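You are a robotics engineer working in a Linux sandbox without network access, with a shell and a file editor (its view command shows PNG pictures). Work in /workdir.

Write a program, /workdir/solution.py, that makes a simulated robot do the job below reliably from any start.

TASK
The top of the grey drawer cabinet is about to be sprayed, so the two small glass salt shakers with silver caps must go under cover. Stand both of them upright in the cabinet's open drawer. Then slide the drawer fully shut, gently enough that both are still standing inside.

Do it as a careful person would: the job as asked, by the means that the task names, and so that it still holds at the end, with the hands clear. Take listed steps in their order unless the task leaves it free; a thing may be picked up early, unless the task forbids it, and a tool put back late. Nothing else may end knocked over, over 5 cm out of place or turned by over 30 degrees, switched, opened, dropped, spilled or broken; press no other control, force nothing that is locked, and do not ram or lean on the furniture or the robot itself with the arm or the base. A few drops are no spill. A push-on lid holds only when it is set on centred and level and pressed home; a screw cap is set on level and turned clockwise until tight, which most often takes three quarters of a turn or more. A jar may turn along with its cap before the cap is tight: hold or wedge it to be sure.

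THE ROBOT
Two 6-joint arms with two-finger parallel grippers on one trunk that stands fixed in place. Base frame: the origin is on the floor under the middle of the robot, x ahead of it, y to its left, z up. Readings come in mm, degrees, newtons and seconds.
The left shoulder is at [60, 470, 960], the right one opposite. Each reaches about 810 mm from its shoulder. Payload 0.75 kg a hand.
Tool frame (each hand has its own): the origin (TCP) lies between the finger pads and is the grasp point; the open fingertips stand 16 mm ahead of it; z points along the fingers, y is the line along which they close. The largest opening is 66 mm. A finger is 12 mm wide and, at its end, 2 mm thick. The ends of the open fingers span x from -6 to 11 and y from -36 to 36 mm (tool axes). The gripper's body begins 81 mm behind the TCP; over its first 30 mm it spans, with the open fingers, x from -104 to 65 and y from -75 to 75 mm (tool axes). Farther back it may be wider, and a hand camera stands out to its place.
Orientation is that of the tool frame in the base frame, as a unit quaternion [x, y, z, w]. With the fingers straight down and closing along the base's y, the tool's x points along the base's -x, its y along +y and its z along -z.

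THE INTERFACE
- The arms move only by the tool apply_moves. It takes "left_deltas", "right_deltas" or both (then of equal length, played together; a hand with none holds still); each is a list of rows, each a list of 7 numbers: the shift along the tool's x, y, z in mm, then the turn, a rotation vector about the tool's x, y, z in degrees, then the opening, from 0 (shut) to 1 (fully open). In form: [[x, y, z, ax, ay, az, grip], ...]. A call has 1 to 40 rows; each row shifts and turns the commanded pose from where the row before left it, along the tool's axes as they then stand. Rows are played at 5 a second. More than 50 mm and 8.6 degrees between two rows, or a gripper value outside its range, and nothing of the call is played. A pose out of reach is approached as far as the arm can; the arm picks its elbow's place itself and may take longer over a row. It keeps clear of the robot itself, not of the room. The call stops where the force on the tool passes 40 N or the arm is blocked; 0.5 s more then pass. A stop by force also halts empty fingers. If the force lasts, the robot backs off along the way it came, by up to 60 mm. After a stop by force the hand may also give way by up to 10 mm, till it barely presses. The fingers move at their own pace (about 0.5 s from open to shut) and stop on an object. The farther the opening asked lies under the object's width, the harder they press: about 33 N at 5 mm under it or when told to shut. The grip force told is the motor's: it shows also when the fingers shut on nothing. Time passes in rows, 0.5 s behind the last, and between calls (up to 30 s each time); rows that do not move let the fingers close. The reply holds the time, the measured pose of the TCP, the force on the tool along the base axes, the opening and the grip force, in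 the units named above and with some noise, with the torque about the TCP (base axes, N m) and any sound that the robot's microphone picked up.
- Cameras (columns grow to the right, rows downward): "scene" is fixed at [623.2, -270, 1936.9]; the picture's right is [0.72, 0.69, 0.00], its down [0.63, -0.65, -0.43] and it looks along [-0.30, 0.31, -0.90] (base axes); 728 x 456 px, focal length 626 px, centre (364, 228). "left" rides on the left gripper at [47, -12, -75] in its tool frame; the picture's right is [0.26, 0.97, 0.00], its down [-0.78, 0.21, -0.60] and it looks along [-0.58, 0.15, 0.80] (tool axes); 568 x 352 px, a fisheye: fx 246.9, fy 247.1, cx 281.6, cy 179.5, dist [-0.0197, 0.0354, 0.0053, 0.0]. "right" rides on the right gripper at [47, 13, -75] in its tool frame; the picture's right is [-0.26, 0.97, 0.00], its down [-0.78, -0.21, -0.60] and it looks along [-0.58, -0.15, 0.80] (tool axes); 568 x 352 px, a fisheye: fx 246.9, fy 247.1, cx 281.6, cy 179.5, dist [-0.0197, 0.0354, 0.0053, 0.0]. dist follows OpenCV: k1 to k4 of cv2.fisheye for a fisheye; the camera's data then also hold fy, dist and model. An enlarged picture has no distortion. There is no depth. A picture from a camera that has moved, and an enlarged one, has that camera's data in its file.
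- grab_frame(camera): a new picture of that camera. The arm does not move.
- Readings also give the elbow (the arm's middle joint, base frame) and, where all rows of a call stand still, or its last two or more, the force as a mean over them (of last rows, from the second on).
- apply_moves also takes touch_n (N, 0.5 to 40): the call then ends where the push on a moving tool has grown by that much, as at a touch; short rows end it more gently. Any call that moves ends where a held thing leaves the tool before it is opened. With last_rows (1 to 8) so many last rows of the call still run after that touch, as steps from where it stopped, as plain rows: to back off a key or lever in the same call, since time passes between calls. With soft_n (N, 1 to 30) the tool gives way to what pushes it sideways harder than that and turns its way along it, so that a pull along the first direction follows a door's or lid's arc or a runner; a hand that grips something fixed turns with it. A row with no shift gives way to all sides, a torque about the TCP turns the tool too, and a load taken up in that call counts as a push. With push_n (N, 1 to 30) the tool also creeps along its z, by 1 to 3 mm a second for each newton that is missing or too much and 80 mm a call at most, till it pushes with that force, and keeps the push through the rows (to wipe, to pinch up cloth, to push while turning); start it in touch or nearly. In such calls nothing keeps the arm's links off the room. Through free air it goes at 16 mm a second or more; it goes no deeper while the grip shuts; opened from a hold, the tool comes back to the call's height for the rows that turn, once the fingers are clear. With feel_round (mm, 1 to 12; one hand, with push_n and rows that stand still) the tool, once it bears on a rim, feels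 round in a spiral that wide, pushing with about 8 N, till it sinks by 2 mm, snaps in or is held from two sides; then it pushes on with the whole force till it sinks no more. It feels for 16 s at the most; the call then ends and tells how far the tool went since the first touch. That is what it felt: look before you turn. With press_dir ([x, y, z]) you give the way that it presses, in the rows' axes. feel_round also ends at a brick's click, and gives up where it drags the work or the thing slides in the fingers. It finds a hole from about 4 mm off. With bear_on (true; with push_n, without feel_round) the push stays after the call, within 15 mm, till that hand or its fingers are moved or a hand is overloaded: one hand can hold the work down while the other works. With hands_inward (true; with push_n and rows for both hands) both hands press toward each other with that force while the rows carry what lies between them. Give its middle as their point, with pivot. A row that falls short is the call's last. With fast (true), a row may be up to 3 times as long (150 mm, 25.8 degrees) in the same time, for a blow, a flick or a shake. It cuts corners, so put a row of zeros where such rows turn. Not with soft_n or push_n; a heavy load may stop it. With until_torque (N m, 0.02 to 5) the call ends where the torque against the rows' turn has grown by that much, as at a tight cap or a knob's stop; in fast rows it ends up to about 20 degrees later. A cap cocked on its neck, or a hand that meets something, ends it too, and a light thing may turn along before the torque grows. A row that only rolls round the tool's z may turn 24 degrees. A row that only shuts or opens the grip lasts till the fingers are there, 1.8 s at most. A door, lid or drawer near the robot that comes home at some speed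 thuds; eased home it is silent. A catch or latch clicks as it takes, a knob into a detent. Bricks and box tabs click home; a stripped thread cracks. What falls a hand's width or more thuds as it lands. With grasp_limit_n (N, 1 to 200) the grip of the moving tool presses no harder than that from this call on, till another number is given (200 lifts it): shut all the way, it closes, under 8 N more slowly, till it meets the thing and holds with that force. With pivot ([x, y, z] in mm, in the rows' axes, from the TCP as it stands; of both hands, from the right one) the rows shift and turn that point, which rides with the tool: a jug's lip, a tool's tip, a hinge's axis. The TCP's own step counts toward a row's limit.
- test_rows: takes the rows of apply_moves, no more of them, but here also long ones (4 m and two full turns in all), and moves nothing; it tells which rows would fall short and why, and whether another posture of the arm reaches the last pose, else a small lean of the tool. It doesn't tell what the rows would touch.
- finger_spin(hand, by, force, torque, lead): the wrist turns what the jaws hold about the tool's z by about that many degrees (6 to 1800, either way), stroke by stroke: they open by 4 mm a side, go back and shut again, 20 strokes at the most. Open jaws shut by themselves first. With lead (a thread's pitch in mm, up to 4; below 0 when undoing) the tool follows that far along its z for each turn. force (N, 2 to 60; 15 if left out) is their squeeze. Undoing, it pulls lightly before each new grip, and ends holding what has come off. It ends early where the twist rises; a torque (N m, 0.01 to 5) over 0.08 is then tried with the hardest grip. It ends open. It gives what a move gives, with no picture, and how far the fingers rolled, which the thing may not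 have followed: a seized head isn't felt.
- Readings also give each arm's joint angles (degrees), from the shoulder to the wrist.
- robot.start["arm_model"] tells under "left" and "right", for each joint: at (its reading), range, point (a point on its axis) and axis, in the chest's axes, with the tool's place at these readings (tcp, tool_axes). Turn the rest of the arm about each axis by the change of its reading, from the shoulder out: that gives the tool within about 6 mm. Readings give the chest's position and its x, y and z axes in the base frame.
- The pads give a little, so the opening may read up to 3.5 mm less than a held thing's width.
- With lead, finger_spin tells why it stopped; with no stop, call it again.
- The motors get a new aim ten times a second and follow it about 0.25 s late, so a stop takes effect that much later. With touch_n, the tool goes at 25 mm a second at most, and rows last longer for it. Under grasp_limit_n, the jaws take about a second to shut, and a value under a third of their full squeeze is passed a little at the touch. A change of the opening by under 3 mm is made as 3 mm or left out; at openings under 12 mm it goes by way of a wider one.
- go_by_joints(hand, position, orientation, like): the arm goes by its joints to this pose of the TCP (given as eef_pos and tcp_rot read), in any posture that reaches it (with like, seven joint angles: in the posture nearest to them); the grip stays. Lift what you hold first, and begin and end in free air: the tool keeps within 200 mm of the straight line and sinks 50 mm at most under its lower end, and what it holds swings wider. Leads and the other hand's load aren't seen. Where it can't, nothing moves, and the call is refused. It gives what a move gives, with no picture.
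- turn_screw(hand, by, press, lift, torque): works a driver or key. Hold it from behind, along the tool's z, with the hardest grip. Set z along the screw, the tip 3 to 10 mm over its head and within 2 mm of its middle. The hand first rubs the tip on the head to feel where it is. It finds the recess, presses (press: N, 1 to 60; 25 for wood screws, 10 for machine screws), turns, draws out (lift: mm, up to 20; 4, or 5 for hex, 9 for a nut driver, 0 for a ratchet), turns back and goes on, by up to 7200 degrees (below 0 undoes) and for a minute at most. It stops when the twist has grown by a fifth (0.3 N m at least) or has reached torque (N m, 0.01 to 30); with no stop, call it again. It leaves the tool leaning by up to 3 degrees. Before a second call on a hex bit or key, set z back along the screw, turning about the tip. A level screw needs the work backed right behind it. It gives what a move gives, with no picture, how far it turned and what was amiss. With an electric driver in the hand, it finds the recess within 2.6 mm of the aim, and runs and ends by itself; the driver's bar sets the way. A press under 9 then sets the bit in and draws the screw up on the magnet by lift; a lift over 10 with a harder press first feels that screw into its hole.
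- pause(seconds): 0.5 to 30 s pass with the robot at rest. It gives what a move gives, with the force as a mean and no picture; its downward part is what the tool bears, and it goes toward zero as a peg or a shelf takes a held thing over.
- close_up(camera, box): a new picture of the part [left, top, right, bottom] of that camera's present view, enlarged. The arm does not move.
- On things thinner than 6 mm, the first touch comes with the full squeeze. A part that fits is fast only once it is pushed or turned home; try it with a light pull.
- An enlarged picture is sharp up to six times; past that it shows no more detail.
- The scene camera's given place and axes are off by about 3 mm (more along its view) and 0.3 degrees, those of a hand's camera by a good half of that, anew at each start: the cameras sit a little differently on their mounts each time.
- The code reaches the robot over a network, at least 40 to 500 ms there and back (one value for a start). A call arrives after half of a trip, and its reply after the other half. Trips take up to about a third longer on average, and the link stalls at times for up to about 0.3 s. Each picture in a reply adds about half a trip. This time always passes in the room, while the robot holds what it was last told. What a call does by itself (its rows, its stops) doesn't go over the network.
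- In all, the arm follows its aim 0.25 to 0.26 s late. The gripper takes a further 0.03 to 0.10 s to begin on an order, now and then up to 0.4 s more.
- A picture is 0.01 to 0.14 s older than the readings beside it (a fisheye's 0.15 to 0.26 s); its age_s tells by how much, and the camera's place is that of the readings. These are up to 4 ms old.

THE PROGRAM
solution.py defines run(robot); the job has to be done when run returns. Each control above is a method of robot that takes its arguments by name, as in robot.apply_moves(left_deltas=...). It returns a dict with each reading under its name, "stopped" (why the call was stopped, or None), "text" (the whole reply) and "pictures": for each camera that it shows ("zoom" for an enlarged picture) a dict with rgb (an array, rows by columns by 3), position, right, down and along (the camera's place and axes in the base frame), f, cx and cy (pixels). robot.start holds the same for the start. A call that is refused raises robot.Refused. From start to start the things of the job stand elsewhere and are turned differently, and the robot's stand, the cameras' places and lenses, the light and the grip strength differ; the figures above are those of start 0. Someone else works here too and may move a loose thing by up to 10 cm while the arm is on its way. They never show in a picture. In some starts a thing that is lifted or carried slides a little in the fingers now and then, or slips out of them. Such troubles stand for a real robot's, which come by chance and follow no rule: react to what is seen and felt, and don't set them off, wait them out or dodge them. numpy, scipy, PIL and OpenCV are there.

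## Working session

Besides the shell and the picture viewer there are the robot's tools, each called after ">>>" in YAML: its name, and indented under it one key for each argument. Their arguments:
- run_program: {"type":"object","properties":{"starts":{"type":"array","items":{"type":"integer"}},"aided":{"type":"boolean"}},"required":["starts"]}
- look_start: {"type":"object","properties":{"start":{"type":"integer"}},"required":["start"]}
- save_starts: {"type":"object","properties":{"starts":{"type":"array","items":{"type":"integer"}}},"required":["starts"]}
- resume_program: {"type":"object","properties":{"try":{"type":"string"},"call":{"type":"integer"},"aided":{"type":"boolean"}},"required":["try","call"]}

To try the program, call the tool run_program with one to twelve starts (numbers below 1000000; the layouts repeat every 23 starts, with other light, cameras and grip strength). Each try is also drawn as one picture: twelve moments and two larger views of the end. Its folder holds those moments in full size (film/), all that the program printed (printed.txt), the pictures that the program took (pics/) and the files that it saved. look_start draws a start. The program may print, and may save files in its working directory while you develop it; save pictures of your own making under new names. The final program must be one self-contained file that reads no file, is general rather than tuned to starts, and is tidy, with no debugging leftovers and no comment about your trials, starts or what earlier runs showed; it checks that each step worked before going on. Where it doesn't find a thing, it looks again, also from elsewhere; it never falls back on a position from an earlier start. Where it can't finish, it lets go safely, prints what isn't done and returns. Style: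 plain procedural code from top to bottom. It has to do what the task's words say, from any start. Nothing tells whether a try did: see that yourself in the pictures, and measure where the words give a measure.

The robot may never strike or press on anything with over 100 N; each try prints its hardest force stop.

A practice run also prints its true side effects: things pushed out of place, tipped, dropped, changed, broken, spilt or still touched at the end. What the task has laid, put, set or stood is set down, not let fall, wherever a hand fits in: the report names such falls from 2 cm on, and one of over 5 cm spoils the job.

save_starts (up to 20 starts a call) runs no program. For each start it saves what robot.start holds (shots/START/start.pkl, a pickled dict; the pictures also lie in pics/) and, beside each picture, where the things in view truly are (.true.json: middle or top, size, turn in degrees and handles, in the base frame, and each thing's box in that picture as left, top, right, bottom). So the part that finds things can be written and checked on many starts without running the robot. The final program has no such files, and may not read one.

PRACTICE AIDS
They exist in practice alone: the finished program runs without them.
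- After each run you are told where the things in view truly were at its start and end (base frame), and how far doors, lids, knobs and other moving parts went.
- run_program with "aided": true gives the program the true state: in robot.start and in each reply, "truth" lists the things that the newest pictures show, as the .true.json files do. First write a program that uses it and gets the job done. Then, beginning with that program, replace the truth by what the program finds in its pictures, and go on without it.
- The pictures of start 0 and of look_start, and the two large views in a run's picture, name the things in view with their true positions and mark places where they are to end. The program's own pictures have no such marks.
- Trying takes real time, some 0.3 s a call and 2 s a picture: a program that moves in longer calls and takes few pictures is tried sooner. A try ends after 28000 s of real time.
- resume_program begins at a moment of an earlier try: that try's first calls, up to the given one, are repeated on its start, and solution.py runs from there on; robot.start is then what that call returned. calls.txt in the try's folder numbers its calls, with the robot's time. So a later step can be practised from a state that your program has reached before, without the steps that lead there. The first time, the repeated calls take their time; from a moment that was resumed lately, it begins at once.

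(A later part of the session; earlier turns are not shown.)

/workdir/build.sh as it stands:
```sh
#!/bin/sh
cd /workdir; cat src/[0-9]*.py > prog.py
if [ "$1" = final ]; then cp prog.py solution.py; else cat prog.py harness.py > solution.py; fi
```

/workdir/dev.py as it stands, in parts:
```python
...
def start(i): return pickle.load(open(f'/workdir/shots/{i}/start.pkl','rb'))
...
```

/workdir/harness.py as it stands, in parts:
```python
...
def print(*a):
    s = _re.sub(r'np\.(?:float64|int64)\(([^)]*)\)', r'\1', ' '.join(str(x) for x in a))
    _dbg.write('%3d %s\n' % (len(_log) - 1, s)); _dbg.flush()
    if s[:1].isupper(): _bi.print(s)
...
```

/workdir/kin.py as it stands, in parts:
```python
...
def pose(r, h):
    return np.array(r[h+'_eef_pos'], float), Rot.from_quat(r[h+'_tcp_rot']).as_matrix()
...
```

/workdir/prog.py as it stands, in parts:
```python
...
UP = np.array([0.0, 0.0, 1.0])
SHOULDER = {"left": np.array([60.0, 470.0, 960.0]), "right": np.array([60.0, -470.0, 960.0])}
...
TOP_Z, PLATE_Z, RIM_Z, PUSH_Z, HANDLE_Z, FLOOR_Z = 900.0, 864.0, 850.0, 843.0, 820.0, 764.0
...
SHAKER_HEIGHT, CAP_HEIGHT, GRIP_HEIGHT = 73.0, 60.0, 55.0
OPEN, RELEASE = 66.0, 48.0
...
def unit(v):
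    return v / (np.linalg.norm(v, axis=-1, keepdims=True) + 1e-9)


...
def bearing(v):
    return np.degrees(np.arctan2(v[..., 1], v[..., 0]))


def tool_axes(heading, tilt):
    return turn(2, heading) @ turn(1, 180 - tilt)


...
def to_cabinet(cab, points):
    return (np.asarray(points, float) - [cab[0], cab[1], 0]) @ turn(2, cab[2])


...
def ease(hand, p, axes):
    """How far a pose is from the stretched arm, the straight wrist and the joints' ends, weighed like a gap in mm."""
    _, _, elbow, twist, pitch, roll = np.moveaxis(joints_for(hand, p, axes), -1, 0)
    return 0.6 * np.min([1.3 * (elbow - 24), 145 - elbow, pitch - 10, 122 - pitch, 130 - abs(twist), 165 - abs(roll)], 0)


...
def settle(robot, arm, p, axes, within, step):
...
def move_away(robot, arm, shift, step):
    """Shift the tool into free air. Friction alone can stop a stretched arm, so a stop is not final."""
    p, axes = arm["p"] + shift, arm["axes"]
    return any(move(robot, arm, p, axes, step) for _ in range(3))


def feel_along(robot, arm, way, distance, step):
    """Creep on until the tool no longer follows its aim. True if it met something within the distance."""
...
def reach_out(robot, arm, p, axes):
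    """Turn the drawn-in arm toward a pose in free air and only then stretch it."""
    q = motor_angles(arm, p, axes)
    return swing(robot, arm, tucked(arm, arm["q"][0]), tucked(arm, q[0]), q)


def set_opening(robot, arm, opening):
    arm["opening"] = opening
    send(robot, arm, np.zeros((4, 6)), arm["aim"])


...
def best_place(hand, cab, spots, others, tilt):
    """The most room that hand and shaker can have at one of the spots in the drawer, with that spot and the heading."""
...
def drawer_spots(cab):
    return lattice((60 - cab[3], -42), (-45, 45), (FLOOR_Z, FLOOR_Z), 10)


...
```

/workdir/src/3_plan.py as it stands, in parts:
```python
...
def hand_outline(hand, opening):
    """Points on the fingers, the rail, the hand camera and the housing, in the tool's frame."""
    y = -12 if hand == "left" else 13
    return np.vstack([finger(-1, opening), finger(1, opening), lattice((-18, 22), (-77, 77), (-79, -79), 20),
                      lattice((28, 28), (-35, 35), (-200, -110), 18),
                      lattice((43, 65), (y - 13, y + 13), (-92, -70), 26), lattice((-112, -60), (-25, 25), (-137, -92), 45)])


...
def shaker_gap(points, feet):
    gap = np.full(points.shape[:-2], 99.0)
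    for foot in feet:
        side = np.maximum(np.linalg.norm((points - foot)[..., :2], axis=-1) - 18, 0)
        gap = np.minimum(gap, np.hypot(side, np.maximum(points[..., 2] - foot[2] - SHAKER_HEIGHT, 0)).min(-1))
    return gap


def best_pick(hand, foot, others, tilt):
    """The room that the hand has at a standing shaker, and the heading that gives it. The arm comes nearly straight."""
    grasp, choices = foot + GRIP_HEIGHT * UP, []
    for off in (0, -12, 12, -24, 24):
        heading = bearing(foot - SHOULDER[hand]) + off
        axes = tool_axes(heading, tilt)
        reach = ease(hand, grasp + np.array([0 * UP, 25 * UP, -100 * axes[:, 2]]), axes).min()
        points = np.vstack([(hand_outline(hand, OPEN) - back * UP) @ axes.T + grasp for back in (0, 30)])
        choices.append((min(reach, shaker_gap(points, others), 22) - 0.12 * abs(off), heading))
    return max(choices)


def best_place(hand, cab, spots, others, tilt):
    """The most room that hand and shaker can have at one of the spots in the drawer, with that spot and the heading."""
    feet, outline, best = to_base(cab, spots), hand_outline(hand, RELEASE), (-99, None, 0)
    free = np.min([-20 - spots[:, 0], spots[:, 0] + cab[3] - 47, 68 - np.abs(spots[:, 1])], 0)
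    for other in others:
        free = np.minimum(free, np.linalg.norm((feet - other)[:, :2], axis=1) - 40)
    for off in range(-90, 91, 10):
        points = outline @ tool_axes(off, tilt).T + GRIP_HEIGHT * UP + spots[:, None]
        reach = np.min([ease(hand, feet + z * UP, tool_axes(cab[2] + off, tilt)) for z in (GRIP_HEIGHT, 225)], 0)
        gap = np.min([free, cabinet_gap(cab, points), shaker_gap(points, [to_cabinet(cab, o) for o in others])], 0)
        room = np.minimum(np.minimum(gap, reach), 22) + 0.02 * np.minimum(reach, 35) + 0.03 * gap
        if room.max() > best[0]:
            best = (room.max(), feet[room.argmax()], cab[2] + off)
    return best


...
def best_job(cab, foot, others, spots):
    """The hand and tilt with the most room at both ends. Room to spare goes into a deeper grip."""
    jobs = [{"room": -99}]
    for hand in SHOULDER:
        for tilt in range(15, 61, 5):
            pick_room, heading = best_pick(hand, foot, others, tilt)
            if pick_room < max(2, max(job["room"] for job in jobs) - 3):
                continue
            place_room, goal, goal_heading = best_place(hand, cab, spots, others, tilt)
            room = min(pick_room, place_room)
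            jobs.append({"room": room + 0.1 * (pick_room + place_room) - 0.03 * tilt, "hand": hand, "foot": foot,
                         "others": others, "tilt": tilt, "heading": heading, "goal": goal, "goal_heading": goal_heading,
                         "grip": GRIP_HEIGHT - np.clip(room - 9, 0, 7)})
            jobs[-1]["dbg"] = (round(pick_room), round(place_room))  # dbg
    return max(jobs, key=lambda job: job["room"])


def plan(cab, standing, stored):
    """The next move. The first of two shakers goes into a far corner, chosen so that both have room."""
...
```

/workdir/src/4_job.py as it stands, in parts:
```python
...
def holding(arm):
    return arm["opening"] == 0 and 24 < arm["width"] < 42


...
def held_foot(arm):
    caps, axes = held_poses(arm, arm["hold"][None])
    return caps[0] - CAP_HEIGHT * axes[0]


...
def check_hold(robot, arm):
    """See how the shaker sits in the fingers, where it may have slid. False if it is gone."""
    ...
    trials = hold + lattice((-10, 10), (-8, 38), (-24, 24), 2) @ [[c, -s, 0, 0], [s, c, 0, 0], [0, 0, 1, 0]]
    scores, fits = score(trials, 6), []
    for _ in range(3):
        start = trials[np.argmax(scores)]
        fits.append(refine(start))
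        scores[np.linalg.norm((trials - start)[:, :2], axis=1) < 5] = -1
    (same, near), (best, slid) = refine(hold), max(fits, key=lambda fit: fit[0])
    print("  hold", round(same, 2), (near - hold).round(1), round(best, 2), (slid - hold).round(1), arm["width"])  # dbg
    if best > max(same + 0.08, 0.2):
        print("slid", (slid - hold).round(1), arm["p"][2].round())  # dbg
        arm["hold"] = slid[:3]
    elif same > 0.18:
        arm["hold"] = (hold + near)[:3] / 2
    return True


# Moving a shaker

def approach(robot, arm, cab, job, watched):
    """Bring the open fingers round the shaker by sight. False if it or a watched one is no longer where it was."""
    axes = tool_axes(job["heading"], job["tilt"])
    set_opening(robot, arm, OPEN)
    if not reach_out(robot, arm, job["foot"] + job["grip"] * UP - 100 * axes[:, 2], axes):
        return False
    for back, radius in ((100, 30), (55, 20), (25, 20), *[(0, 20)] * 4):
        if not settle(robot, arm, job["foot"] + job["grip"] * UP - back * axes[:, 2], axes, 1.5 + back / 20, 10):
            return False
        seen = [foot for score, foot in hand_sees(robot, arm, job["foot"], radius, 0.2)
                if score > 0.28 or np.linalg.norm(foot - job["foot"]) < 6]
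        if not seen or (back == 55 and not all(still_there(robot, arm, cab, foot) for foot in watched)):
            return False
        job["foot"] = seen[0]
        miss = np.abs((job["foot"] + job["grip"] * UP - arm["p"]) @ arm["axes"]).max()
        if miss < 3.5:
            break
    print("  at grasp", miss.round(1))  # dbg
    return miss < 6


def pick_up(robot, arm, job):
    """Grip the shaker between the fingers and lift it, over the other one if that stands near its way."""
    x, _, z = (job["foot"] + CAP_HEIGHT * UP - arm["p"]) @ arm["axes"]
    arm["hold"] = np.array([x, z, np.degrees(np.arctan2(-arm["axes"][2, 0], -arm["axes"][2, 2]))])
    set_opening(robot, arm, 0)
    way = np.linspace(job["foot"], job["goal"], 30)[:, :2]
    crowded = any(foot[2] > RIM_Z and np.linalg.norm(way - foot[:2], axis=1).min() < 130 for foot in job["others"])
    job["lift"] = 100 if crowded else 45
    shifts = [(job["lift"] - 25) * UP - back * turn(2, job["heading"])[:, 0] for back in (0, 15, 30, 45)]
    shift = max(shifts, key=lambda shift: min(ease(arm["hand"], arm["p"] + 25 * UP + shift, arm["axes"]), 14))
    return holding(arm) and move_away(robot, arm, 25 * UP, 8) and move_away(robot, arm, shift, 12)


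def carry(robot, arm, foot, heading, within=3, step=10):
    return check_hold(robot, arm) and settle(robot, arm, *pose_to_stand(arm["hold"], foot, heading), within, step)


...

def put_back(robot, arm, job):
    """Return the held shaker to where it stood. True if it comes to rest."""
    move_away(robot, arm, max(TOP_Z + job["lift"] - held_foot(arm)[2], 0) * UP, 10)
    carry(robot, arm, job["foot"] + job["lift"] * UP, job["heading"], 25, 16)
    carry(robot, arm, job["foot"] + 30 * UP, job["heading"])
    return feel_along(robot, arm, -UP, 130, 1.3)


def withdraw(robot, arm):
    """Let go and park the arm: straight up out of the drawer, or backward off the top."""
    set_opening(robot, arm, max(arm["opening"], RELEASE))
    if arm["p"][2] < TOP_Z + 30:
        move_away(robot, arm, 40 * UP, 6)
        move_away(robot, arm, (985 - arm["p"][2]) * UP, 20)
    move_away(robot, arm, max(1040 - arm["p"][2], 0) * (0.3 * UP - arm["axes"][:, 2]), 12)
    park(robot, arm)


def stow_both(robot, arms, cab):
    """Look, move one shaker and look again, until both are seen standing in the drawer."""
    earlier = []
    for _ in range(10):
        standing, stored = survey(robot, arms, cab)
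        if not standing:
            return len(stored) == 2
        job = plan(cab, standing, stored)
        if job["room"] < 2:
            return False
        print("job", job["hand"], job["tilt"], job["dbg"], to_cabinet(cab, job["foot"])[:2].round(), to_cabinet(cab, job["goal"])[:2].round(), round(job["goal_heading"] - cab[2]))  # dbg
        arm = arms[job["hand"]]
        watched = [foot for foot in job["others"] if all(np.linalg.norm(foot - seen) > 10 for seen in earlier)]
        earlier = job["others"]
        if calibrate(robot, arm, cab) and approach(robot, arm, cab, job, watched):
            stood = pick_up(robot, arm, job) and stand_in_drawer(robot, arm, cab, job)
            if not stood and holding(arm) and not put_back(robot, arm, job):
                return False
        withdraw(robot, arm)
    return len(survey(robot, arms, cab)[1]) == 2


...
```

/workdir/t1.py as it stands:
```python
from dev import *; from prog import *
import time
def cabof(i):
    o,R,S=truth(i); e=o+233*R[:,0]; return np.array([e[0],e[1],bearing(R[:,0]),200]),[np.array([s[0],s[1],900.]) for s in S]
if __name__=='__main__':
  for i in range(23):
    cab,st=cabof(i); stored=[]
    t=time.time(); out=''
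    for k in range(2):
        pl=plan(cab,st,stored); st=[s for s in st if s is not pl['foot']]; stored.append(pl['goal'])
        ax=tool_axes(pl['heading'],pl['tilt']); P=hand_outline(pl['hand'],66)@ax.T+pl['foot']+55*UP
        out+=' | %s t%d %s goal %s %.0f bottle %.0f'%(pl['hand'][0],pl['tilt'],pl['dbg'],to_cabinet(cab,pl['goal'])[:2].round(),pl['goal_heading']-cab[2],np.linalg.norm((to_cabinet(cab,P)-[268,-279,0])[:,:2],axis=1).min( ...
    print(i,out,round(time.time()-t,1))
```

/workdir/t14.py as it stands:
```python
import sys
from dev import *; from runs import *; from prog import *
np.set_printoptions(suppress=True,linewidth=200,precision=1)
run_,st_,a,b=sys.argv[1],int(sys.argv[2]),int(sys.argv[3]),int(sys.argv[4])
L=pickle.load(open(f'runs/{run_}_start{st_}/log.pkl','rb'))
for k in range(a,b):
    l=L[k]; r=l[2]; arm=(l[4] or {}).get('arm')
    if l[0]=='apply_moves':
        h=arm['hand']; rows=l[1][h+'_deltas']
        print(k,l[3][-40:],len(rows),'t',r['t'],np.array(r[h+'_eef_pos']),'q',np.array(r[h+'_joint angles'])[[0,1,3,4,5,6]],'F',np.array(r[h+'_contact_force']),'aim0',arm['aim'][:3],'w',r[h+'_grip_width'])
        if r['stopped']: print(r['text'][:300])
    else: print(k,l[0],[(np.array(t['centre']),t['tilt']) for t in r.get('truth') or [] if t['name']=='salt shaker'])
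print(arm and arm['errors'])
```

>>> run_program:
  starts: [23,24,27,28,29,33,36,37]
  aided: true

```text
start 23: the program ran to its end; ended at 267 s after 138 calls; force stops 0; side effects: none; picture: runs/013_start23/film.png
truly, at the start (base frame, mm): salt shaker middle [526.0, -72.0, 936.0], turned 65.0 degrees; tart tins drawer inside top [433.0, 100.0, 764.0], turned -90.0 degrees; salt shaker middle [545.0, 44.0, 936.0], turned -139.0 degrees; tart tins drawer middle [378.0, 100.0, 796.0], slid to 200.0 (shut 0.0, open 228.0); tart tin middle [619.0, 297.0, 910.0], turned -91.0 degrees; nozzles drawer middle [578.0, 319.0, 796.0], slid to 0.0 (shut 0.0, open 228.0); sponge middle [640.0, -80.0, 916.0]; dariole mold middle [554.0, -77.0, 791.0], turned 26.0 degrees
truly, at the end (base frame, mm): salt shaker middle [621.0, 137.0, 800.0], turned -47.0 degrees; tart tins drawer middle [578.0, 100.0, 796.0], slid to -0.0 (shut 0.0, open 228.0)
truly, parts that move: tart tins drawer slides from 0 (shut) to 228 (open) mm: 200 at the start, -0 to 200 on the way, -0 at the end; nozzles drawer slides from 0 (shut) to 228 (open) mm: 0 at the start, 0 to 0 on the way, 0 at the end; pourers drawer slides from 0 (shut) to 228 (open) mm: 0 at the start, 0 to 0 on the way, 0 at the end; napkin rings drawer slides from 0 (shut) to 228 (open) mm: 0 at the start, 0 to 0 on the way, 0 at the end; dariole molds drawer slides from 0 (shut) to 228 (open) mm: 0 at the start, 0 to 0 on the way, 0 at the end; egg cups drawer slides from 0 (shut) to 228 (open) mm: 0 at the start, 0 to 0 on the way, 0 at the end; measuring cups drawer slides from 0 (shut) to 228 (open) mm: 0 at the start, 0 to 0 on the way, 0 at the end; card stands drawer slides from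 0 (shut) to 228 (open) mm: 0 at the start, 0 to 0 on the way, 0 at the end
Done: both shakers stand in the drawer and it is shut.

start 24: the program ran to its end; ended at 126 s after 75 calls; force stops 0; side effects: none; picture: runs/013_start24/film.png
truly, at the start (base frame, mm): salt shaker middle [494.0, -7.0, 936.0], turned -38.0 degrees; tart tins drawer inside top [433.0, 150.0, 764.0], turned -90.0 degrees; salt shaker middle [691.0, 223.0, 936.0], turned 151.0 degrees; tart tins drawer middle [378.0, 150.0, 796.0], slid to 200.0 (shut 0.0, open 228.0); tart tin middle [620.0, 347.0, 910.0], turned -91.0 degrees; nozzles drawer middle [578.0, 369.0, 796.0], slid to 0.0 (shut 0.0, open 228.0)
truly, at the end (base frame, mm): salt shaker middle [418.0, 181.0, 800.0], turned 58.0 degrees; tart tins drawer inside top [433.0, 150.0, 764.0], turned -90.0 degrees; salt shaker middle [753.0, 173.0, 936.0], turned 154.0 degrees; tart tins drawer middle [378.0, 150.0, 796.0], slid to 200.0 (shut 0.0, open 228.0)
truly, parts that move: tart tins drawer slides from 0 (shut) to 228 (open) mm: 200 at the start, 200 to 200 on the way, 200 at the end; nozzles drawer slides from 0 (shut) to 228 (open) mm: 0 at the start, 0 to 0 on the way, 0 at the end; pourers drawer slides from 0 (shut) to 228 (open) mm: 0 at the start, 0 to 0 on the way, 0 at the end; napkin rings drawer slides from 0 (shut) to 228 (open) mm: 0 at the start, 0 to 0 on the way, 0 at the end; dariole molds drawer slides from 0 (shut) to 228 (open) mm: 0 at the start, 0 to 0 on the way, 0 at the end; descaler spray trigger turns from 0 (shut) to 24 (open) degrees: -0 at the start, -0 to -0 on the way, -0 at the end; egg cups drawer slides from 0 (shut) to 228 (open) mm: 0 at the start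, 0 to 0 on the way, 0 at the end; card stands drawer slides from 0 (shut) to 228 (open) mm: 0 at the start, 0 to 0 on the way, 0 at the end
Not done: the two shakers are not both standing in the drawer, so it was left open.

start 27: the program ran to its end; ended at 328 s after 169 calls; force stops 0; side effects: none; picture: runs/013_start27/film.png
truly, at the start (base frame, mm): salt shaker middle [533.0, -189.0, 936.0], turned 95.0 degrees; tart tins drawer inside top [432.0, -100.0, 764.0], turned -90.0 degrees; salt shaker middle [674.0, -184.0, 936.0], turned -37.0 degrees; tart tins drawer middle [378.0, -100.0, 796.0], slid to 200.0 (shut 0.0, open 228.0); tart tin middle [619.0, 97.0, 910.0], turned -91.0 degrees; nozzles drawer middle [578.0, 119.0, 796.0], slid to 0.0 (shut 0.0, open 228.0); sponge middle [640.0, -280.0, 916.0]
truly, at the end (base frame, mm): salt shaker middle [571.0, -55.0, 800.0], turned 154.0 degrees; tart tins drawer middle [578.0, -100.0, 796.0], slid to -0.0 (shut 0.0, open 228.0)
truly, parts that move: tart tins drawer slides from 0 (shut) to 228 (open) mm: 200 at the start, -0 to 200 on the way, -0 at the end; nozzles drawer slides from 0 (shut) to 228 (open) mm: 0 at the start, 0 to 0 on the way, 0 at the end; dariole molds drawer slides from 0 (shut) to 228 (open) mm: 0 at the start, 0 to 0 on the way, 0 at the end; egg cups drawer slides from 0 (shut) to 228 (open) mm: 0 at the start, 0 to 0 on the way, 0 at the end; napkin rings drawer slides from 0 (shut) to 228 (open) mm: 0 at the start, 0 to 0 on the way, 0 at the end; pourers drawer slides from 0 (shut) to 228 (open) mm: 0 at the start, 0 to 0 on the way, 0 at the end; measuring cups drawer slides from 0 (shut) to 228 (open) mm: 0 at the start, 0 to 0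 on the way, 0 at the end; descaler spray trigger turns from 0 (shut) to 24 (open) degrees: -0 at the start, -0 to -0 on the way, -0 at the end
Done: both shakers stand in the drawer and it is shut.

start 28: the program ran to its end; ended at 269 s after 146 calls; force stops 0; side effects: none; picture: runs/013_start28/film.png
truly, at the start (base frame, mm): salt shaker middle [536.0, -385.0, 936.0], turned 176.0 degrees; tart tins drawer inside top [412.0, -200.0, 764.0], turned -135.0 degrees; salt shaker middle [457.0, -296.0, 936.0], turned 125.0 degrees; tart tins drawer middle [374.0, -161.0, 796.0], slid to 200.0 (shut 0.0, open 228.0); sponge middle [431.0, -474.0, 916.0]; descaler spray bottle middle [432.0, -615.0, 1028.0], turned 45.0 degrees; dariole molds drawer middle [360.0, -458.0, 796.0], slid to 0.0 (shut 0.0, open 228.0); egg cups drawer middle [360.0, -458.0, 675.0], slid to 0.0 (shut 0.0, open 228.0)
truly, at the end (base frame, mm): tart tins drawer middle [515.0, -303.0, 796.0], slid to -0.0 (shut 0.0, open 228.0); descaler spray bottle middle [432.0, -615.0, 1028.0], turned 45.0 degrees; sponge middle [431.0, -474.0, 916.0]; dariole molds drawer middle [360.0, -458.0, 796.0], slid to 0.0 (shut 0.0, open 228.0)
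truly, parts that move: tart tins drawer slides from 0 (shut) to 228 (open) mm: 200 at the start, -0 to 200 on the way, -0 at the end; dariole molds drawer slides from 0 (shut) to 228 (open) mm: 0 at the start, 0 to 0 on the way, 0 at the end; egg cups drawer slides from 0 (shut) to 228 (open) mm: 0 at the start, 0 to 0 on the way, 0 at the end; napkin rings drawer slides from 0 (shut) to 228 (open) mm: 0 at the start, 0 to 0 on the way, 0 at the end; descaler spray trigger turns from 0 (shut) to 24 (open) degrees: -0 at the start, -0 to -0 on the way, -0 at the end; nozzles drawer slides from 0 (shut) to 228 (open) mm: 0 at the start, 0 to 0 on the way, 0 at the end; pourers drawer slides from 0 (shut) to 228 (open) mm: 0 at the start, 0 to 0 on the way, 0 at the end; measuring cups drawer slides from 0 (shut) to 228 (open) mm: 0 at the start, 0 to 0 on the way, 0 at the end
Done: both shakers stand in the drawer and it is shut.

start 29: the program ran to its end; ended at 279 s after 138 calls; force stops 0; side effects: none; picture: runs/013_start29/film.png
truly, at the start (base frame, mm): salt shaker middle [533.0, 36.0, 936.0], turned -102.0 degrees; tart tins drawer inside top [433.0, 200.0, 764.0], turned -90.0 degrees; salt shaker middle [560.0, 100.0, 936.0], turned 34.0 degrees; tart tins drawer middle [378.0, 200.0, 796.0], slid to 200.0 (shut 0.0, open 228.0); tart tin middle [620.0, 397.0, 910.0], turned -91.0 degrees; nozzles drawer middle [578.0, 419.0, 796.0], slid to 0.0 (shut 0.0, open 228.0); dariole mold middle [551.0, -63.0, 791.0], turned -75.0 degrees; dariole mold middle [554.0, 23.0, 791.0], turned 26.0 degrees; sponge middle [640.0, 20.0, 916.0]; dariole molds drawer middle [578.0, -19.0, 796.0], slid to 0.0 (shut 0.0, open 228.0)
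truly, at the end (base frame, mm): salt shaker middle [581.0, 153.0, 800.0], turned -148.0 degrees; tart tins drawer inside top [633.0, 200.0, 764.0], turned -90.0 degrees; salt shaker middle [612.0, 233.0, 800.0], turned 143.0 degrees; tart tins drawer middle [578.0, 200.0, 796.0], slid to -0.0 (shut 0.0, open 228.0); tart tin middle [620.0, 397.0, 910.0], turned -91.0 degrees
truly, parts that move: tart tins drawer slides from 0 (shut) to 228 (open) mm: 200 at the start, -0 to 200 on the way, -0 at the end; nozzles drawer slides from 0 (shut) to 228 (open) mm: 0 at the start, 0 to 0 on the way, 0 at the end; dariole molds drawer slides from 0 (shut) to 228 (open) mm: 0 at the start, 0 to 0 on the way, 0 at the end; pourers drawer slides from 0 (shut) to 228 (open) mm: 0 at the start, 0 to 0 on the way, 0 at the end; napkin rings drawer slides from 0 (shut) to 228 (open) mm: 0 at the start, 0 to 0 on the way, 0 at the end; descaler spray trigger turns from 0 (shut) to 24 (open) degrees: -0 at the start, -0 to -0 on the way, -0 at the end; egg cups drawer slides from 0 (shut) to 228 (open) mm: 0 at the start, 0 to 0 on the way, 0 at the end; measuring cups drawer slides from 0 (shut) to 228 (open) mm: 0 at the start, 0 to 0 on the way, 0 at the end
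Done: both shakers stand in the drawer and it is shut.

start 33: the program ran to its end; ended at 260 s after 145 calls; force stops 0; side effects: none; picture: runs/013_start33/film.png
truly, at the start (base frame, mm): salt shaker middle [526.0, 25.0, 936.0], turned 63.0 degrees; tart tins drawer inside top [433.0, 200.0, 764.0], turned -90.0 degrees; salt shaker middle [661.0, 218.0, 936.0], turned 112.0 degrees; tart tins drawer middle [378.0, 200.0, 796.0], slid to 200.0 (shut 0.0, open 228.0); tart tin middle [620.0, 397.0, 910.0], turned -91.0 degrees; nozzles drawer middle [578.0, 419.0, 796.0], slid to 0.0 (shut 0.0, open 228.0); sponge middle [640.0, 20.0, 916.0]
truly, at the end (base frame, mm): salt shaker middle [576.0, 154.0, 800.0], turned 17.0 degrees; salt shaker middle [621.0, 232.0, 800.0], turned 161.0 degrees; tart tins drawer middle [578.0, 200.0, 796.0], slid to -0.0 (shut 0.0, open 228.0); tart tin middle [620.0, 397.0, 910.0], turned -91.0 degrees
truly, parts that move: tart tins drawer slides from 0 (shut) to 228 (open) mm: 200 at the start, -0 to 200 on the way, -0 at the end; nozzles drawer slides from 0 (shut) to 228 (open) mm: 0 at the start, 0 to 0 on the way, 0 at the end; pourers drawer slides from 0 (shut) to 228 (open) mm: 0 at the start, 0 to 0 on the way, 0 at the end; napkin rings drawer slides from 0 (shut) to 228 (open) mm: 0 at the start, 0 to 0 on the way, 0 at the end; dariole molds drawer slides from 0 (shut) to 228 (open) mm: 0 at the start, 0 to 0 on the way, 0 at the end; descaler spray trigger turns from 0 (shut) to 24 (open) degrees: -0 at the start, -0 to -0 on the way, -0 at the end; egg cups drawer slides from 0 (shut) to 228 (open) mm: 0 at the start, 0 to 0 on the way, 0 at the end; measuring cups drawer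 slides from 0 (shut) to 228 (open) mm: 0 at the start, 0 to 0 on the way, 0 at the end
Done: both shakers stand in the drawer and it is shut.

start 36: the program ran to its end; ended at 219 s after 124 calls; force stops 0; side effects: none; picture: runs/013_start36/film.png
truly, at the start (base frame, mm): salt shaker middle [506.0, 39.0, 936.0], turned 31.0 degrees; tart tins drawer inside top [432.0, 250.0, 764.0], turned -90.0 degrees; salt shaker middle [644.0, 229.0, 936.0], turned 0.0 degrees; tart tins drawer middle [378.0, 250.0, 796.0], slid to 200.0 (shut 0.0, open 228.0); tart tin middle [619.0, 447.0, 910.0], turned -91.0 degrees; nozzles drawer middle [578.0, 469.0, 796.0], slid to 0.0 (shut 0.0, open 228.0)
truly, at the end (base frame, mm): salt shaker middle [582.0, 207.0, 800.0], turned -16.0 degrees; tart tins drawer inside top [633.0, 250.0, 764.0], turned -90.0 degrees; salt shaker middle [613.0, 282.0, 800.0], turned 72.0 degrees; tart tins drawer middle [578.0, 250.0, 796.0], slid to -0.0 (shut 0.0, open 228.0); tart tin middle [619.0, 447.0, 910.0], turned -91.0 degrees
truly, parts that move: tart tins drawer slides from 0 (shut) to 228 (open) mm: 200 at the start, -0 to 200 on the way, -0 at the end; nozzles drawer slides from 0 (shut) to 228 (open) mm: 0 at the start, 0 to 0 on the way, 0 at the end; pourers drawer slides from 0 (shut) to 228 (open) mm: 0 at the start, 0 to 0 on the way, 0 at the end; dariole molds drawer slides from 0 (shut) to 228 (open) mm: 0 at the start, 0 to 0 on the way, 0 at the end; napkin rings drawer slides from 0 (shut) to 228 (open) mm: 0 at the start, 0 to 0 on the way, 0 at the end; egg cups drawer slides from 0 (shut) to 228 (open) mm: 0 at the start, 0 to 0 on the way, 0 at the end; measuring cups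 drawer slides from 0 (shut) to 228 (open) mm: 0 at the start, 0 to 0 on the way, 0 at the end; creamers drawer slides from 0 (shut) to 228 (open) mm: 0 at the start, 0 to 0 on the way, 0 at the end
Done: both shakers stand in the drawer and it is shut.

start 37: the program ran to its end; ended at 288 s after 169 calls; force stops 0; side effects: none; picture: runs/013_start37/film.png
truly, at the start (base frame, mm): salt shaker middle [554.0, -125.0, 936.0], turned -94.0 degrees; tart tins drawer inside top [432.0, 100.0, 764.0], turned -90.0 degrees; salt shaker middle [640.0, 143.0, 936.0], turned 12.0 degrees; tart tins drawer middle [378.0, 100.0, 796.0], slid to 200.0 (shut 0.0, open 228.0); tart tin middle [619.0, 297.0, 910.0], turned -91.0 degrees; nozzles drawer middle [578.0, 319.0, 796.0], slid to 0.0 (shut 0.0, open 228.0)
truly, at the end (base frame, mm): salt shaker middle [609.0, 133.0, 800.0], turned 94.0 degrees; tart tins drawer middle [578.0, 100.0, 796.0], slid to -0.0 (shut 0.0, open 228.0)
truly, parts that move: tart tins drawer slides from 0 (shut) to 228 (open) mm: 200 at the start, 0 to 200 on the way, -0 at the end; nozzles drawer slides from 0 (shut) to 228 (open) mm: 0 at the start, 0 to 0 on the way, 0 at the end; pourers drawer slides from 0 (shut) to 228 (open) mm: 0 at the start, 0 to 0 on the way, 0 at the end; napkin rings drawer slides from 0 (shut) to 228 (open) mm: 0 at the start, 0 to 0 on the way, 0 at the end; dariole molds drawer slides from 0 (shut) to 228 (open) mm: 0 at the start, 0 to 0 on the way, 0 at the end; descaler spray trigger turns from 0 (shut) to 24 (open) degrees: -0 at the start, -0 to -0 on the way, -0 at the end; egg cups drawer slides from 0 (shut) to 228 (open) mm: 0 at the start, 0 to 0 on the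 way, 0 at the end; measuring cups drawer slides from 0 (shut) to 228 (open) mm: 0 at the start, 0 to 0 on the way, 0 at the end
STOP 32 stow_both/pick_up/move_away/<genexpr>/move/play/send stopped in row 4 (left hand): the held thing left the tool; the commanded pose is now the measured one
STOP 33 stow_both/pick_up/move_away/<genexpr>/move/play/send stopped in row 1 (left hand): the held thing left the tool; the commanded pose is now the measured one
Done: both shakers stand in the drawer and it is shut.
```

```bash
cd /workdir; python3 an.py 013 | cut -c1-170; grep -h "there" runs/013_start*/dbg.txt | awk '{print $3}' | sort | uniq -c; python3 - <<'EOF'
from t1 import *
np.set_printoptions(suppress=True,linewidth=200,precision=0)
print([ (j['range']) for j in start(0)['arm_model']['left']['joints']] if 'joints' in start(0)['arm_model']['left'] else start(0)['arm_model']['left'])
for i,h in ((1,'left'),(2,'left'),(4,'right'),(14,'left'),(16,'left'),(13,'left')):
    cab,st=cabof(i)
    print(i,[(t,round(r),to_cabinet(cab,g)[:2],round(hd-cab[2])) for t in (55,60,65,70) for r,g,hd in [best_place(h,cab,drawer_spots(cab),[],t)]])
EOF
```

```text
== 23
    15 job left 40 (17, 22) [ 71. -57.] [-52.  35.] 40
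   42 held z 840 err [-3.8  0.9 -0.1] tilt 4
   51 held z 801 err [-3.8  0.9 -0.2] tilt 2
    61 job right 30 (22, 9) [  52. -172.] [-110.  -25.] 90
   98 held z 840 err [ 1.5 -6.3 -2.8] tilt 2
   107 held z 800 err [ 0.7 -5.4 -2.6] tilt 1
   end [(array([-107.,  -29.,  800.]), 0), (array([-52.,  37., 800.]), 0)]
== 24
    15 job left 45 (14, 22) [216.  72.] [-52.  35.] 30
   22 MOVED to [280.  23.] in stow_both/approach/hand_sees/hand_close_up hand dist 56 [array([  21., -157.]), array([218.,  73.])]
    30 job left 40 (18, 23) [  20. -158.] [-52.  35.] 40
    45 slid [ 18.6  17.3 -10.4  -0.1] 970.0
   45 held z 937 err [ -4.    0.6 -22.8] tilt 1
   55 held z 843 err [-3.9 -3.   2.4] tilt 1
   65 held z 800 err [-4.9 -3.8  2.3] tilt 1
    75 Not done: the two shakers are not both standing in the drawer, so it was left open.
   end [(array([-55.,  31., 800.]), 0), (array([280.,  23., 936.]), 0)]
== 27
    15 job right 45 (15, 22) [200. -84.] [-52. -35.] -30
    24   there False
    32 job right 45 (15, 22) [200. -84.] [-52. -35.] -30
   58 held z 841 err [-2.9  2.   0.5] tilt 3
   67 held z 801 err [-4.   1.9  1.2] tilt 2
    77 job right 20 (22, 21) [ 59. -90.] [-102.   45.] 90
    86   there False
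    94 job right 20 (22, 21) [ 59. -90.] [-102.   45.] 90
   127 held z 842 err [-2.  -3.2  1.6] tilt 1
   138 held z 800 err [-2.  -1.8  2.3] tilt 0
   end [(array([-102.,   45.,  800.]), 0), (array([-54., -34., 800.]), 0)]
== 28
    16 job right 25 (20, 18) [177. -42.] [-62.  35.] 40
   44 held z 843 err [-2.8 -3.5  1.8] tilt 1
   53 held z 800 err [-3.  -3.   0.4] tilt 1
    63 job right 15 (22, 17) [ 59. -35.] [-91. -25.] -30
   70 MOVED to [ 68.2 -96.2] in stow_both/approach/hand_sees/hand_close_up hand dist 66 [array([177.8, -43.1]), array([ 59. , -36.1])]
    78 job right 15 (22, 17) [ 68. -95.] [-91. -25.] -30
   102 held z 845 err [-3.3 -1.2  3.5] tilt 1
   112 held z 800 err [-4.5 -1.5  3.3] tilt 0
   end [(array([-62.6,  34.6, 800. ]), 0), (array([-95.1, -26.2, 800. ]), 0)]
== 29
    15 job left 35 (15, 23) [  88. -101.] [-62.  35.] 50
   41 held z 841 err [-3.2 -0.6  0.8] tilt 3
   50 held z 801 err [-3.1 -0.2  1. ] tilt 2
    60 job left 35 (16, 11) [  60. -166.] [-92. -45.] -90
   99 held z 842 err [-1.1  0.5  1.5] tilt 2
   109 held z 800 err [-1.3  0.8  1.8] tilt 0
   end [(array([-92., -47., 800.]), 0), (array([-61.,  33., 800.]), 0)]
== 33
    15 job left 40 (17, 23) [187.  19.] [-52.  35.] 40
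   42 held z 841 err [-3.7 -3.2  1.6] tilt 4
   52 held z 800 err [-3.8 -3.5  1.7] tilt 1
    62 job left 35 (16, 10) [  53. -175.] [-91. -45.] -90
    71   there False
    79 job left 35 (16, 10) [  53. -175.] [-91. -45.] -90
   106 held z 841 err [-5.7 -0.8  1. ] tilt 2
   115 held z 800 err [-6.2  0.   0.2] tilt 0
   end [(array([-98., -46., 800.]), 0), (array([-52.,  32., 800.]), 0)]
== 36
    15 job left 35 (20, 23) [172. -21.] [-62.  35.] 50
   41 held z 845 err [-2.4 -3.9  4.4] tilt 3
   52 held z 800 err [-1.9 -4.7  4.5] tilt 0
    62 job left 30 (20, 15) [  35. -212.] [-91. -45.] -90
   77 held z 967 err [-3.8  2.5  8.5] tilt 1
   87 held z 843 err [-1.1  2.6  3. ] tilt 2
   96 held z 800 err [-1.3  2.2  2.3] tilt 1
   end [(array([-91., -43., 800.]), 0), (array([-60.,  32., 800.]), 0)]
== 37
    15 job left 40 (15, 22) [167.  42.] [-52.  35.] 40
    32 STOP 32 stow_both/pick_up/move_away/<genexpr>/move/play/send stopped in row 4 (left hand): the held thing left the tool; the commanded pose is now the measured one
    33 STOP 33 stow_both/pick_up/move_away/<genexpr>/move/play/send stopped in row 1 (left hand): the held thing left the tool; the commanded pose is now the measured one
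    34 empty 0.0 [635. 156. 986.]
   38 MOVED to [134.  64.] in stow_both/survey/measure_drawer hand dist 558 [array([  81., -225.]), array([167.,  43.])]
    42 job left 35 (20, 22) [134.  63.] [-62.  35.] 40
   70 held z 840 err [-3.9 -1.5  0.1] tilt 3
   80 held z 800 err [-4.  -2.   0.7] tilt 0
    90 job right 30 (22, 9) [  82. -226.] [-110.  -25.] 90
   126 held z 838 err [-1.7  0.1 -2. ] tilt 2
   138 held z 801 err [-1.4  1.1 -0.7] tilt 3
   end [(array([-109.,  -19.,  800.]), 0), (array([-64.,  33., 800.]), 0)]
      3 False
     11 True
{'at': [59.58, 8.74, 0.0, 68.92, 0.11, 102.97, 59.46], 'range': [[-175.0, 175.0], [-104.0, 70.0], [0.0, 0.0], [2.0, 178.0], [-175.0, 175.0], [-105.0, 126.0], [-175.0, 175.0]], 'point': [[60.0, 470.0, -48.1], [60.0, 470.0, 0.0], [60.0, 470.0, 0.0], [112.9, 379.9, 287.5], [211.8, 211.5, 330.2], [261.3, 127.2, 351.6], [260.5, 128.1, 246.8]], 'axis': [[0.0, 0.0, -1.0], [0.8623, 0.5064, 0.0], [0.0, 0.0, 0.0], [0.8623, 0.5064, 0.0], [-0.4947, 0.8424, -0.2137], [0.8625, 0.506, -0.0018], [0.0071, -0.0086, 0.9999]], 'slides': [False, False, False, False, False, False, False], 'tcp': [259.9, 128.9, 151.9], 'tool_axes': [[-1.0, 0.0017, 0.0064], [0.0018, 1.0, 0.0085], [-0.0064, 0.0086, -0.9999]]}
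1 [(55, 17, array([-42.,  35.]), 30), (60, 13, array([-42.,  45.]), 50), (65, 6, array([-42.,  45.]), 50), (70, 3, array([-81., -45.]), -90)]
2 [(55, 16, array([-42.,  35.]), 30), (60, 13, array([-42.,  45.]), 50), (65, 6, array([-42.,  45.]), 50), (70, 3, array([-81., -45.]), -90)]
4 [(55, 17, array([-42., -35.]), -30), (60, 13, array([-42., -45.]), -50), (65, 6, array([-42., -45.]), -50), (70, 3, array([-81.,  45.]), 90)]
14 [(55, 17, array([-42.,  35.]), 30), (60, 13, array([-42.,  45.]), 50), (65, 6, array([-42.,  45.]), 50), (70, 3, array([-81., -45.]), -90)]
16 [(55, 17, array([-42.,  35.]), 30), (60, 13, array([-42.,  45.]), 50), (65, 6, array([-42.,  45.]), 50), (70, 3, array([-81., -45.]), -90)]
13 [(55, 14, array([-42.,  35.]), 30), (60, 13, array([-42.,  45.]), 50), (65, 6, array([-42.,  45.]), 50), (70, 3, array([-81., -45.]), -90)]
```

```bash
cd /workdir; python3 t14.py 013 37 29 39 | grep -vE "^(left|right|t:|$)" | cut -c1-200; python3 t14.py 013 24 41 47 | cut -c1-200; grep -E "shut|tip|feel" runs/013_start23/dbg.txt | tail -9
```

```text
29 close_up [(array([ 554., -125.,  936.]), 0), (array([640., 143., 936.]), 0)]
30 stow_both/pick_up/set_opening/send 4 t 62.1 [646.7 144.1 954. ] q [28.5 41.5 56.1  2.7 41.7  3.8] F [-9.5  5.6 -0.1] aim0 [-28.6  52.2  44.7] w 30.5
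31 ck_up/move_away/<genexpr>/move/play/send 5 t 63.7 [645.8 142.9 971.8] q [28.6 41.5 52.5  2.9 46.1  3.7] F [-13.3   6.9  -7.4] aim0 [-28.6  52.2  44.7] w 30.5
32 ck_up/move_away/<genexpr>/move/play/send 4 t 65.8 [634.3 148.6 986.7] q [28.6 37.7 56.4  3.1 46.   3.6] F [-6.8  3.3 -2.5] aim0 [-28.6  51.5  41. ] w 0.0
33 ck_up/move_away/<genexpr>/move/play/send 2 t 67.0 [634.1 150.3 986.1] q [28.6 37.7 56.4  2.5 46.3  3.6] F [-4.   2.3 -1.2] aim0 [-28.6  48.8  45.4] w 0.0
ri
34 ck_up/move_away/<genexpr>/move/play/send 2 t 68.0 [635.  149.2 989.7] q [28.6 37.5 56.3  2.7 45.9  3.6] F [16.4 -8.9 -1.1] aim0 [-28.6  48.8  45.3] w 0.0
35 stow_both/withdraw/set_opening/send 4 t 69.7 [635.  149.5 990.5] q [28.6 37.4 56.3  2.7 46.   3.6] F [11.6 -5.6 -3.2] aim0 [-28.6  47.   45. ] w 47.8
36 hdraw/move_away/<genexpr>/move/play/send 7 t 71.7 [ 604.1  165.9 1053.7] q [28.5 27.5 61.6  2.9 49.6  3.7] F [ 22.3 -13.7   3.8] aim0 [-28.6  47.   45. ] w 47.8
37 /withdraw/park/<genexpr>/swing/play/send 23 t 76.8 [ 244.9  473.9 1134.9] q [ -1.9 -38.2 109.2   0.7  97.4  -1.3] F [ 7.6 -2.3  7.3] aim0 [-28.4  37.7  50. ] w 47.8
38 grab_frame [(array([ 554., -125.,  936.]), 0), (array([607., 164., 936.]), 0)]
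[ 0.3  0.2  0.4  1.7 -0.1  5.8 -3.2 -0.7  1.8]
41 close_up [(array([494.,  -7., 936.]), 0), (array([753., 173., 936.]), 0)]
42 stow_both/pick_up/set_opening/send 4 t 78.9 [499.3 -15.8 944.1] q [48.2 38.3 63.5 -1.4 38.2 -2.2] F [-10.1  10.2  -0.1] aim0 [-48.1  49.5  52.5] w 29.7
43 ck_up/move_away/<genexpr>/move/play/send 5 t 80.4 [498.7 -14.8 956.9] q [48.1 38.4 60.3 -1.2 42.9 -2.5] F [-8.9  8.1 -6.1] aim0 [-48.1  49.5  52.5] w 29.7
44 ck_up/move_away/<genexpr>/move/play/send 3 t 81.6 [500.  -14.4 970.6] q [48.1 38.4 57.4 -1.7 46.4 -1.9] F [-4.1  4.8 -7.8] aim0 [-48.1  48.2  49.3] w 30.4
45 close_up [(array([496.,  -8., 937.]), 1), (array([753., 173., 936.]), 0)]
46 nd_in_drawer/carry/settle/move/play/send 24 t 87.5 [ 428.2  186.6 1019.5] q [ 50.4  19.   77.4 -31.2  84.2  91.6] F [ 7.8 -9.4 -3.3] aim0 [-48.1  47.6  46.5] w 26.6
[ 0.4  0.7 -0.9 -1.7 -0.2 -1.5  4.   1.7  1.1]
129   feel [459.5  94.4 856.2] 0 0.0 19
130   feel [462.7  94.  856.5] 0 0.0 21
131   feel [464.9  94.2 856.5] 0 0.0 20
132   feel [466.7  93.9 856.4] 0 0.0 25
133   feel [466.8  92.8 856.5] 2.4 5.0 30
134   feel [466.9  92.2 856.4] 4.7 8.6 34
134   tip [  3.8  -3.6 844.1]
138 shut [-0.25 -0.25 -0.25  0.44  0.65  0.72  0.75  0.69  0.41 -0.25 -0.25]
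138 Done: both shakers stand in the drawer and it is shut.
```

```bash
cd /workdir; grep -E "hold|slid" runs/013_start24/dbg.txt; python3 - <<'EOF'
s=open('src/3_plan.py').read()
old=s[s.index('def best_pick('):s.index('def best_place(')]
new='''def before_grasp(grasp, heading, tilt, back):
    """A pose on the way to a grasp. A flat hand comes in steeper, so that the wrist stays bent."""
    axes = tool_axes(heading, tilt - max(tilt - 50, 0) * back / 100)
    return grasp - back * axes[:, 2], axes


def best_pick(hand, foot, others, tilt):
    """The room that the hand has at a standing shaker, and the heading that gives it. The arm comes nearly straight."""
    grasp, choices = foot + GRIP_HEIGHT * UP, []
    for off in (0, -12, 12, -24, 24):
        heading = bearing(foot - SHOULDER[hand]) + off
        poses = [before_grasp(grasp, heading, tilt, back) for back in (0, 30, 100)]
        points = np.vstack([hand_outline(hand, OPEN) @ axes.T + p for p, axes in poses])
        reach = min(ease(hand, *pose) for pose in poses)
        choices.append((min(reach, shaker_gap(points, others), 22) - 0.12 * abs(off), heading))
    return max(choices)


'''
s=s.replace(old,new).replace('range(15, 61, 5)','range(15, 66, 5)')
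open('src/3_plan.py','w').write(s)

s=open('src/4_job.py').read()
old=s[s.index('    if best > max(same + 0.08, 0.2):'):s.index('# Moving a shaker')]
new='''    if best > max(same + 0.08, 0.2): print("slid", (slid - hold).round(1), arm["p"][2].round())  # dbg
    x, z, tilt, _ = slid if best > max(same + 0.08, 0.2) else (hold + near) / 2 if same > 0.18 else hold
    arm["hold"] = np.array([x, z, tilt if abs(tilt - hold[2]) > 15 else hold[2]])
    return True


'''
s=s.replace(old,new)
old=s[s.index('    axes = tool_axes(job["heading"], job["tilt"])\n    set_opening(robot, arm, OPEN)'):s.index('        seen = [foot for score')]
new='''    def pose(back):
        return before_grasp(job["foot"] + job["grip"] * UP, job["heading"], job["tilt"], back)

    set_opening(robot, arm, OPEN)
    if not reach_out(robot, arm, *pose(100)):
        return False
    for back, radius in ((100, 30), (55, 20), (25, 20), *[(0, 20)] * 4):
        if not settle(robot, arm, *pose(back), 1.5 + back / 20, 10):
            return False
'''
s=s.replace(old,new)
old=s[s.index('def pick_up('):s.index('def carry(')]
new='''def rise(robot, arm, height):
    """Lift the tool, drawing it back as far as the arm's reach needs."""
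    forward = unit((arm["p"] - SHOULDER[arm["hand"]]) * [1, 1, 0])
    shifts = [height * (UP - slope * forward) for slope in (0, 0.25, 0.5)]
    move_away(robot, arm, max(shifts, key=lambda shift: min(ease(arm["hand"], arm["p"] + shift, arm["axes"]), 14)), 8)


def pick_up(robot, arm, job, slack):
    """Grip the shaker and lift it, higher if the other one is near its way. False if it slides by more than the slack."""
    x, _, z = (job["foot"] + CAP_HEIGHT * UP - arm["p"]) @ arm["axes"]
    arm["hold"] = np.array([x, z, np.degrees(np.arctan2(-arm["axes"][2, 0], -arm["axes"][2, 2]))])
    way = np.linspace(job["foot"], job["goal"], 30)[:, :2]
    crowded = any(foot[2] > RIM_Z and np.linalg.norm(way - foot[:2], axis=1).min() < 130 for foot in job["others"])
    job["lift"] = 100 if crowded else 45
    set_opening(robot, arm, 0)
    for _ in range(6):
        if not check_hold(robot, arm) or np.linalg.norm(arm["hold"][:2] - [x, z]) > slack:
            return False
        short = job["foot"][2] + job["lift"] - held_foot(arm)[2]
        if short < 8:
            return True
        rise(robot, arm, min(short, 45))
    return False


'''
s=s.replace(old,new)
old=s[s.index('def put_back('):s.index('def withdraw(')]
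new='''def put_back(robot, arm, job):
    """Return the held shaker to where it stood. True if it comes to rest."""
    if np.linalg.norm((held_foot(arm) - job["foot"])[:2]) > 65:
        move_away(robot, arm, max(TOP_Z + job["lift"] - held_foot(arm)[2], 0) * UP, 10)
        carry(robot, arm, job["foot"] + job["lift"] * UP, job["heading"], 10, 16)
    if held_foot(arm)[2] > job["foot"][2] + 20:
        carry(robot, arm, job["foot"] + 20 * UP, job["heading"], 5)
    return not holding(arm) or feel_along(robot, arm, -UP, 60, 1.3) or not holding(arm)


'''
s=s.replace(old,new)
s=s.replace('    for _ in range(10):\n        standing','    for attempt in range(10):\n        standing')
s=s.replace('stood = pick_up(robot, arm, job) and','stood = pick_up(robot, arm, job, 12 if attempt < 5 else 40) and')
s=s.replace('return not holding(arm) or feel_along(robot, arm, -UP, 60, 1.3) or not holding(arm)','return not holding(arm) or feel_along(robot, arm, -UP, 60, 1.3)')
open('src/4_job.py','w').write(s)
EOF
./build.sh; python3 - <<'EOF'
import sys; sys.path.insert(0,'/workdir')
from t1 import *
np.set_printoptions(suppress=True,linewidth=200,precision=0)
cab,st=cabof(1)
for far in ((753,173),(765,173),(770,190),(740,173)):
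    s=[st[0],np.array([*far,900.])]; stored=[]
    for k in range(2):
        pl=plan(cab,s,stored)
        if pl['room']<2: print('none'); break
        print(far,round(np.linalg.norm((pl['foot']-SHOULDER[pl['hand']])[:2])),pl['hand'],pl['tilt'],pl['dbg'],round(pl['room'],1),to_cabinet(cab,pl['goal']),round(pl['goal_heading'])); s=[x for x in s if x is not pl['foot']]; stored.append(pl['goal'])
EOF
python3 t1.py | cut -c1-130
```

```text
 45   hold 0.11 [-1.  -0.5 -0.  -2.8] 0.23 [ 18.6  17.3 -10.4  -0.1] 30.4
 45 slid [ 18.6  17.3 -10.4  -0.1] 970.0
 47   hold 0.23 [ 4.  -1.   2.9 -1.1] 0.22 [ 4.2 -1.3  2.5 -1.1] 26.6
 50   hold 0.23 [ 2.1  0.4  1.8 -0.5] 0.23 [ 2.3 -0.4  1.5 -0.6] 26.6
 53   hold 0.22 [ 1.2  2.4  0.6 -0.6] 0.22 [ 1.2  2.4  0.5 -0.6] 26.6
 55   hold 0.23 [ 0.   0.8  0.1 -0.8] 0.23 [ 0.1  0.8  0.  -0.8] 26.6
 65   hold 0.24 [-0.   0.6  1.2 -0.8] 0.24 [-0.   0.7  1.3 -0.8] 26.6
(753, 173) 754 left 65 (4, 6) 3.4 [-42.  45. 764.] 50
(753, 173) 645 left 35 (19, 17) 19.3 [-52. -25. 764.] 0
none
(770, 190) 763 left 65 (3, 6) 2.4 [-42.  45. 764.] 50
(770, 190) 645 left 35 (19, 17) 19.3 [-52. -25. 764.] 0
(740, 173) 742 left 60 (7, 13) 7.0 [-42.  45. 764.] 50
(740, 173) 645 left 35 (19, 17) 19.3 [-52. -25. 764.] 0
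0  | l t35 (19, 22) goal [-62.  35.] 40 bottle 256 | r t30 (22, 9) goal [-111.  -25.] 90 bottle 186 10.1
1  | l t45 (15, 22) goal [-52.  35.] 30 bottle 320 | l t35 (19, 13) goal [-91. -45.] -90 bottle 230 6.7
2  | l t30 (21, 21) goal [-52.  35.] 40 bottle 260 | l t35 (14, 13) goal [-91. -45.] -90 bottle 212 4.5
3  | l t45 (14, 22) goal [-52.  35.] 30 bottle 274 | l t15 (22, 21) goal [-101.  -45.] -90 bottle 301 3.3
4  | r t45 (15, 22) goal [-52. -35.] -30 bottle 119 | r t20 (22, 21) goal [-101.   45.] 90 bottle 213 4.4
5  | r t25 (21, 18) goal [-62.  35.] 40 bottle 159 | r t15 (22, 17) goal [-91. -25.] -30 bottle 233 3.5
6  | l t35 (15, 23) goal [-62.  35.] 50 bottle 211 | l t30 (13, 15) goal [-91. -45.] -90 bottle 183 6.3
7  | r t25 (22, 18) goal [-62.  35.] 40 bottle 281 | r t15 (22, 17) goal [-91. -25.] -30 bottle 165 3.9
8  | l t30 (21, 21) goal [-52.  35.] 40 bottle 314 | l t20 (22, 18) goal [-101.  -45.] -90 bottle 249 4.3
9  | l t40 (18, 23) goal [-52.  35.] 40 bottle 221 | l t15 (22, 21) goal [-91. -15.] 70 bottle 273 4.0
10  | l t40 (18, 23) goal [-52.  35.] 40 bottle 263 | l t35 (19, 13) goal [-91. -45.] -90 bottle 194 5.5
11  | l t40 (19, 15) goal [-42. -35.] -10 bottle 270 | l t40 (17, 17) goal [-62.  35.] 30 bottle 276 5.2
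12  | r t25 (20, 18) goal [-62.  35.] 40 bottle 147 | r t15 (22, 17) goal [-91. -25.] -30 bottle 270 3.4
13  | l t35 (21, 23) goal [-62.  35.] 50 bottle 231 | l t30 (21, 15) goal [-91. -45.] -90 bottle 188 6.2
14  | l t40 (17, 22) goal [-52.  35.] 40 bottle 301 | r t30 (22, 9) goal [-111.  -25.] 90 bottle 145 6.5
15  | r t25 (21, 18) goal [-62.  35.] 40 bottle 288 | r t15 (22, 17) goal [-91. -25.] -30 bottle 150 3.6
16  | l t40 (15, 23) goal [-52.  35.] 40 bottle 222 | l t20 (20, 21) goal [-101.  -45.] -90 bottle 261 5.9
17  | r t25 (22, 18) goal [-62.  35.] 40 bottle 251 | r t15 (22, 17) goal [-91. -25.] -30 bottle 186 4.3
18  | r t25 (20, 18) goal [-62.  35.] 40 bottle 279 | r t15 (22, 17) goal [-91. -25.] -30 bottle 158 3.5
19  | l t30 (20, 21) goal [-52.  35.] 40 bottle 256 | l t15 (20, 21) goal [-101.  -15.] 80 bottle 212 3.7
20  | r t25 (19, 18) goal [-62.  35.] 40 bottle 318 | r t15 (22, 17) goal [-91. -25.] -30 bottle 274 4.1
21  | l t35 (21, 23) goal [-62.  35.] 50 bottle 308 | l t15 (22, 20) goal [-101.  -45.] -90 bottle 251 4.0
22  | r t25 (19, 18) goal [-62.  35.] 40 bottle 229 | r t15 (22, 17) goal [-91. -25.] -30 bottle 169 3.9
```

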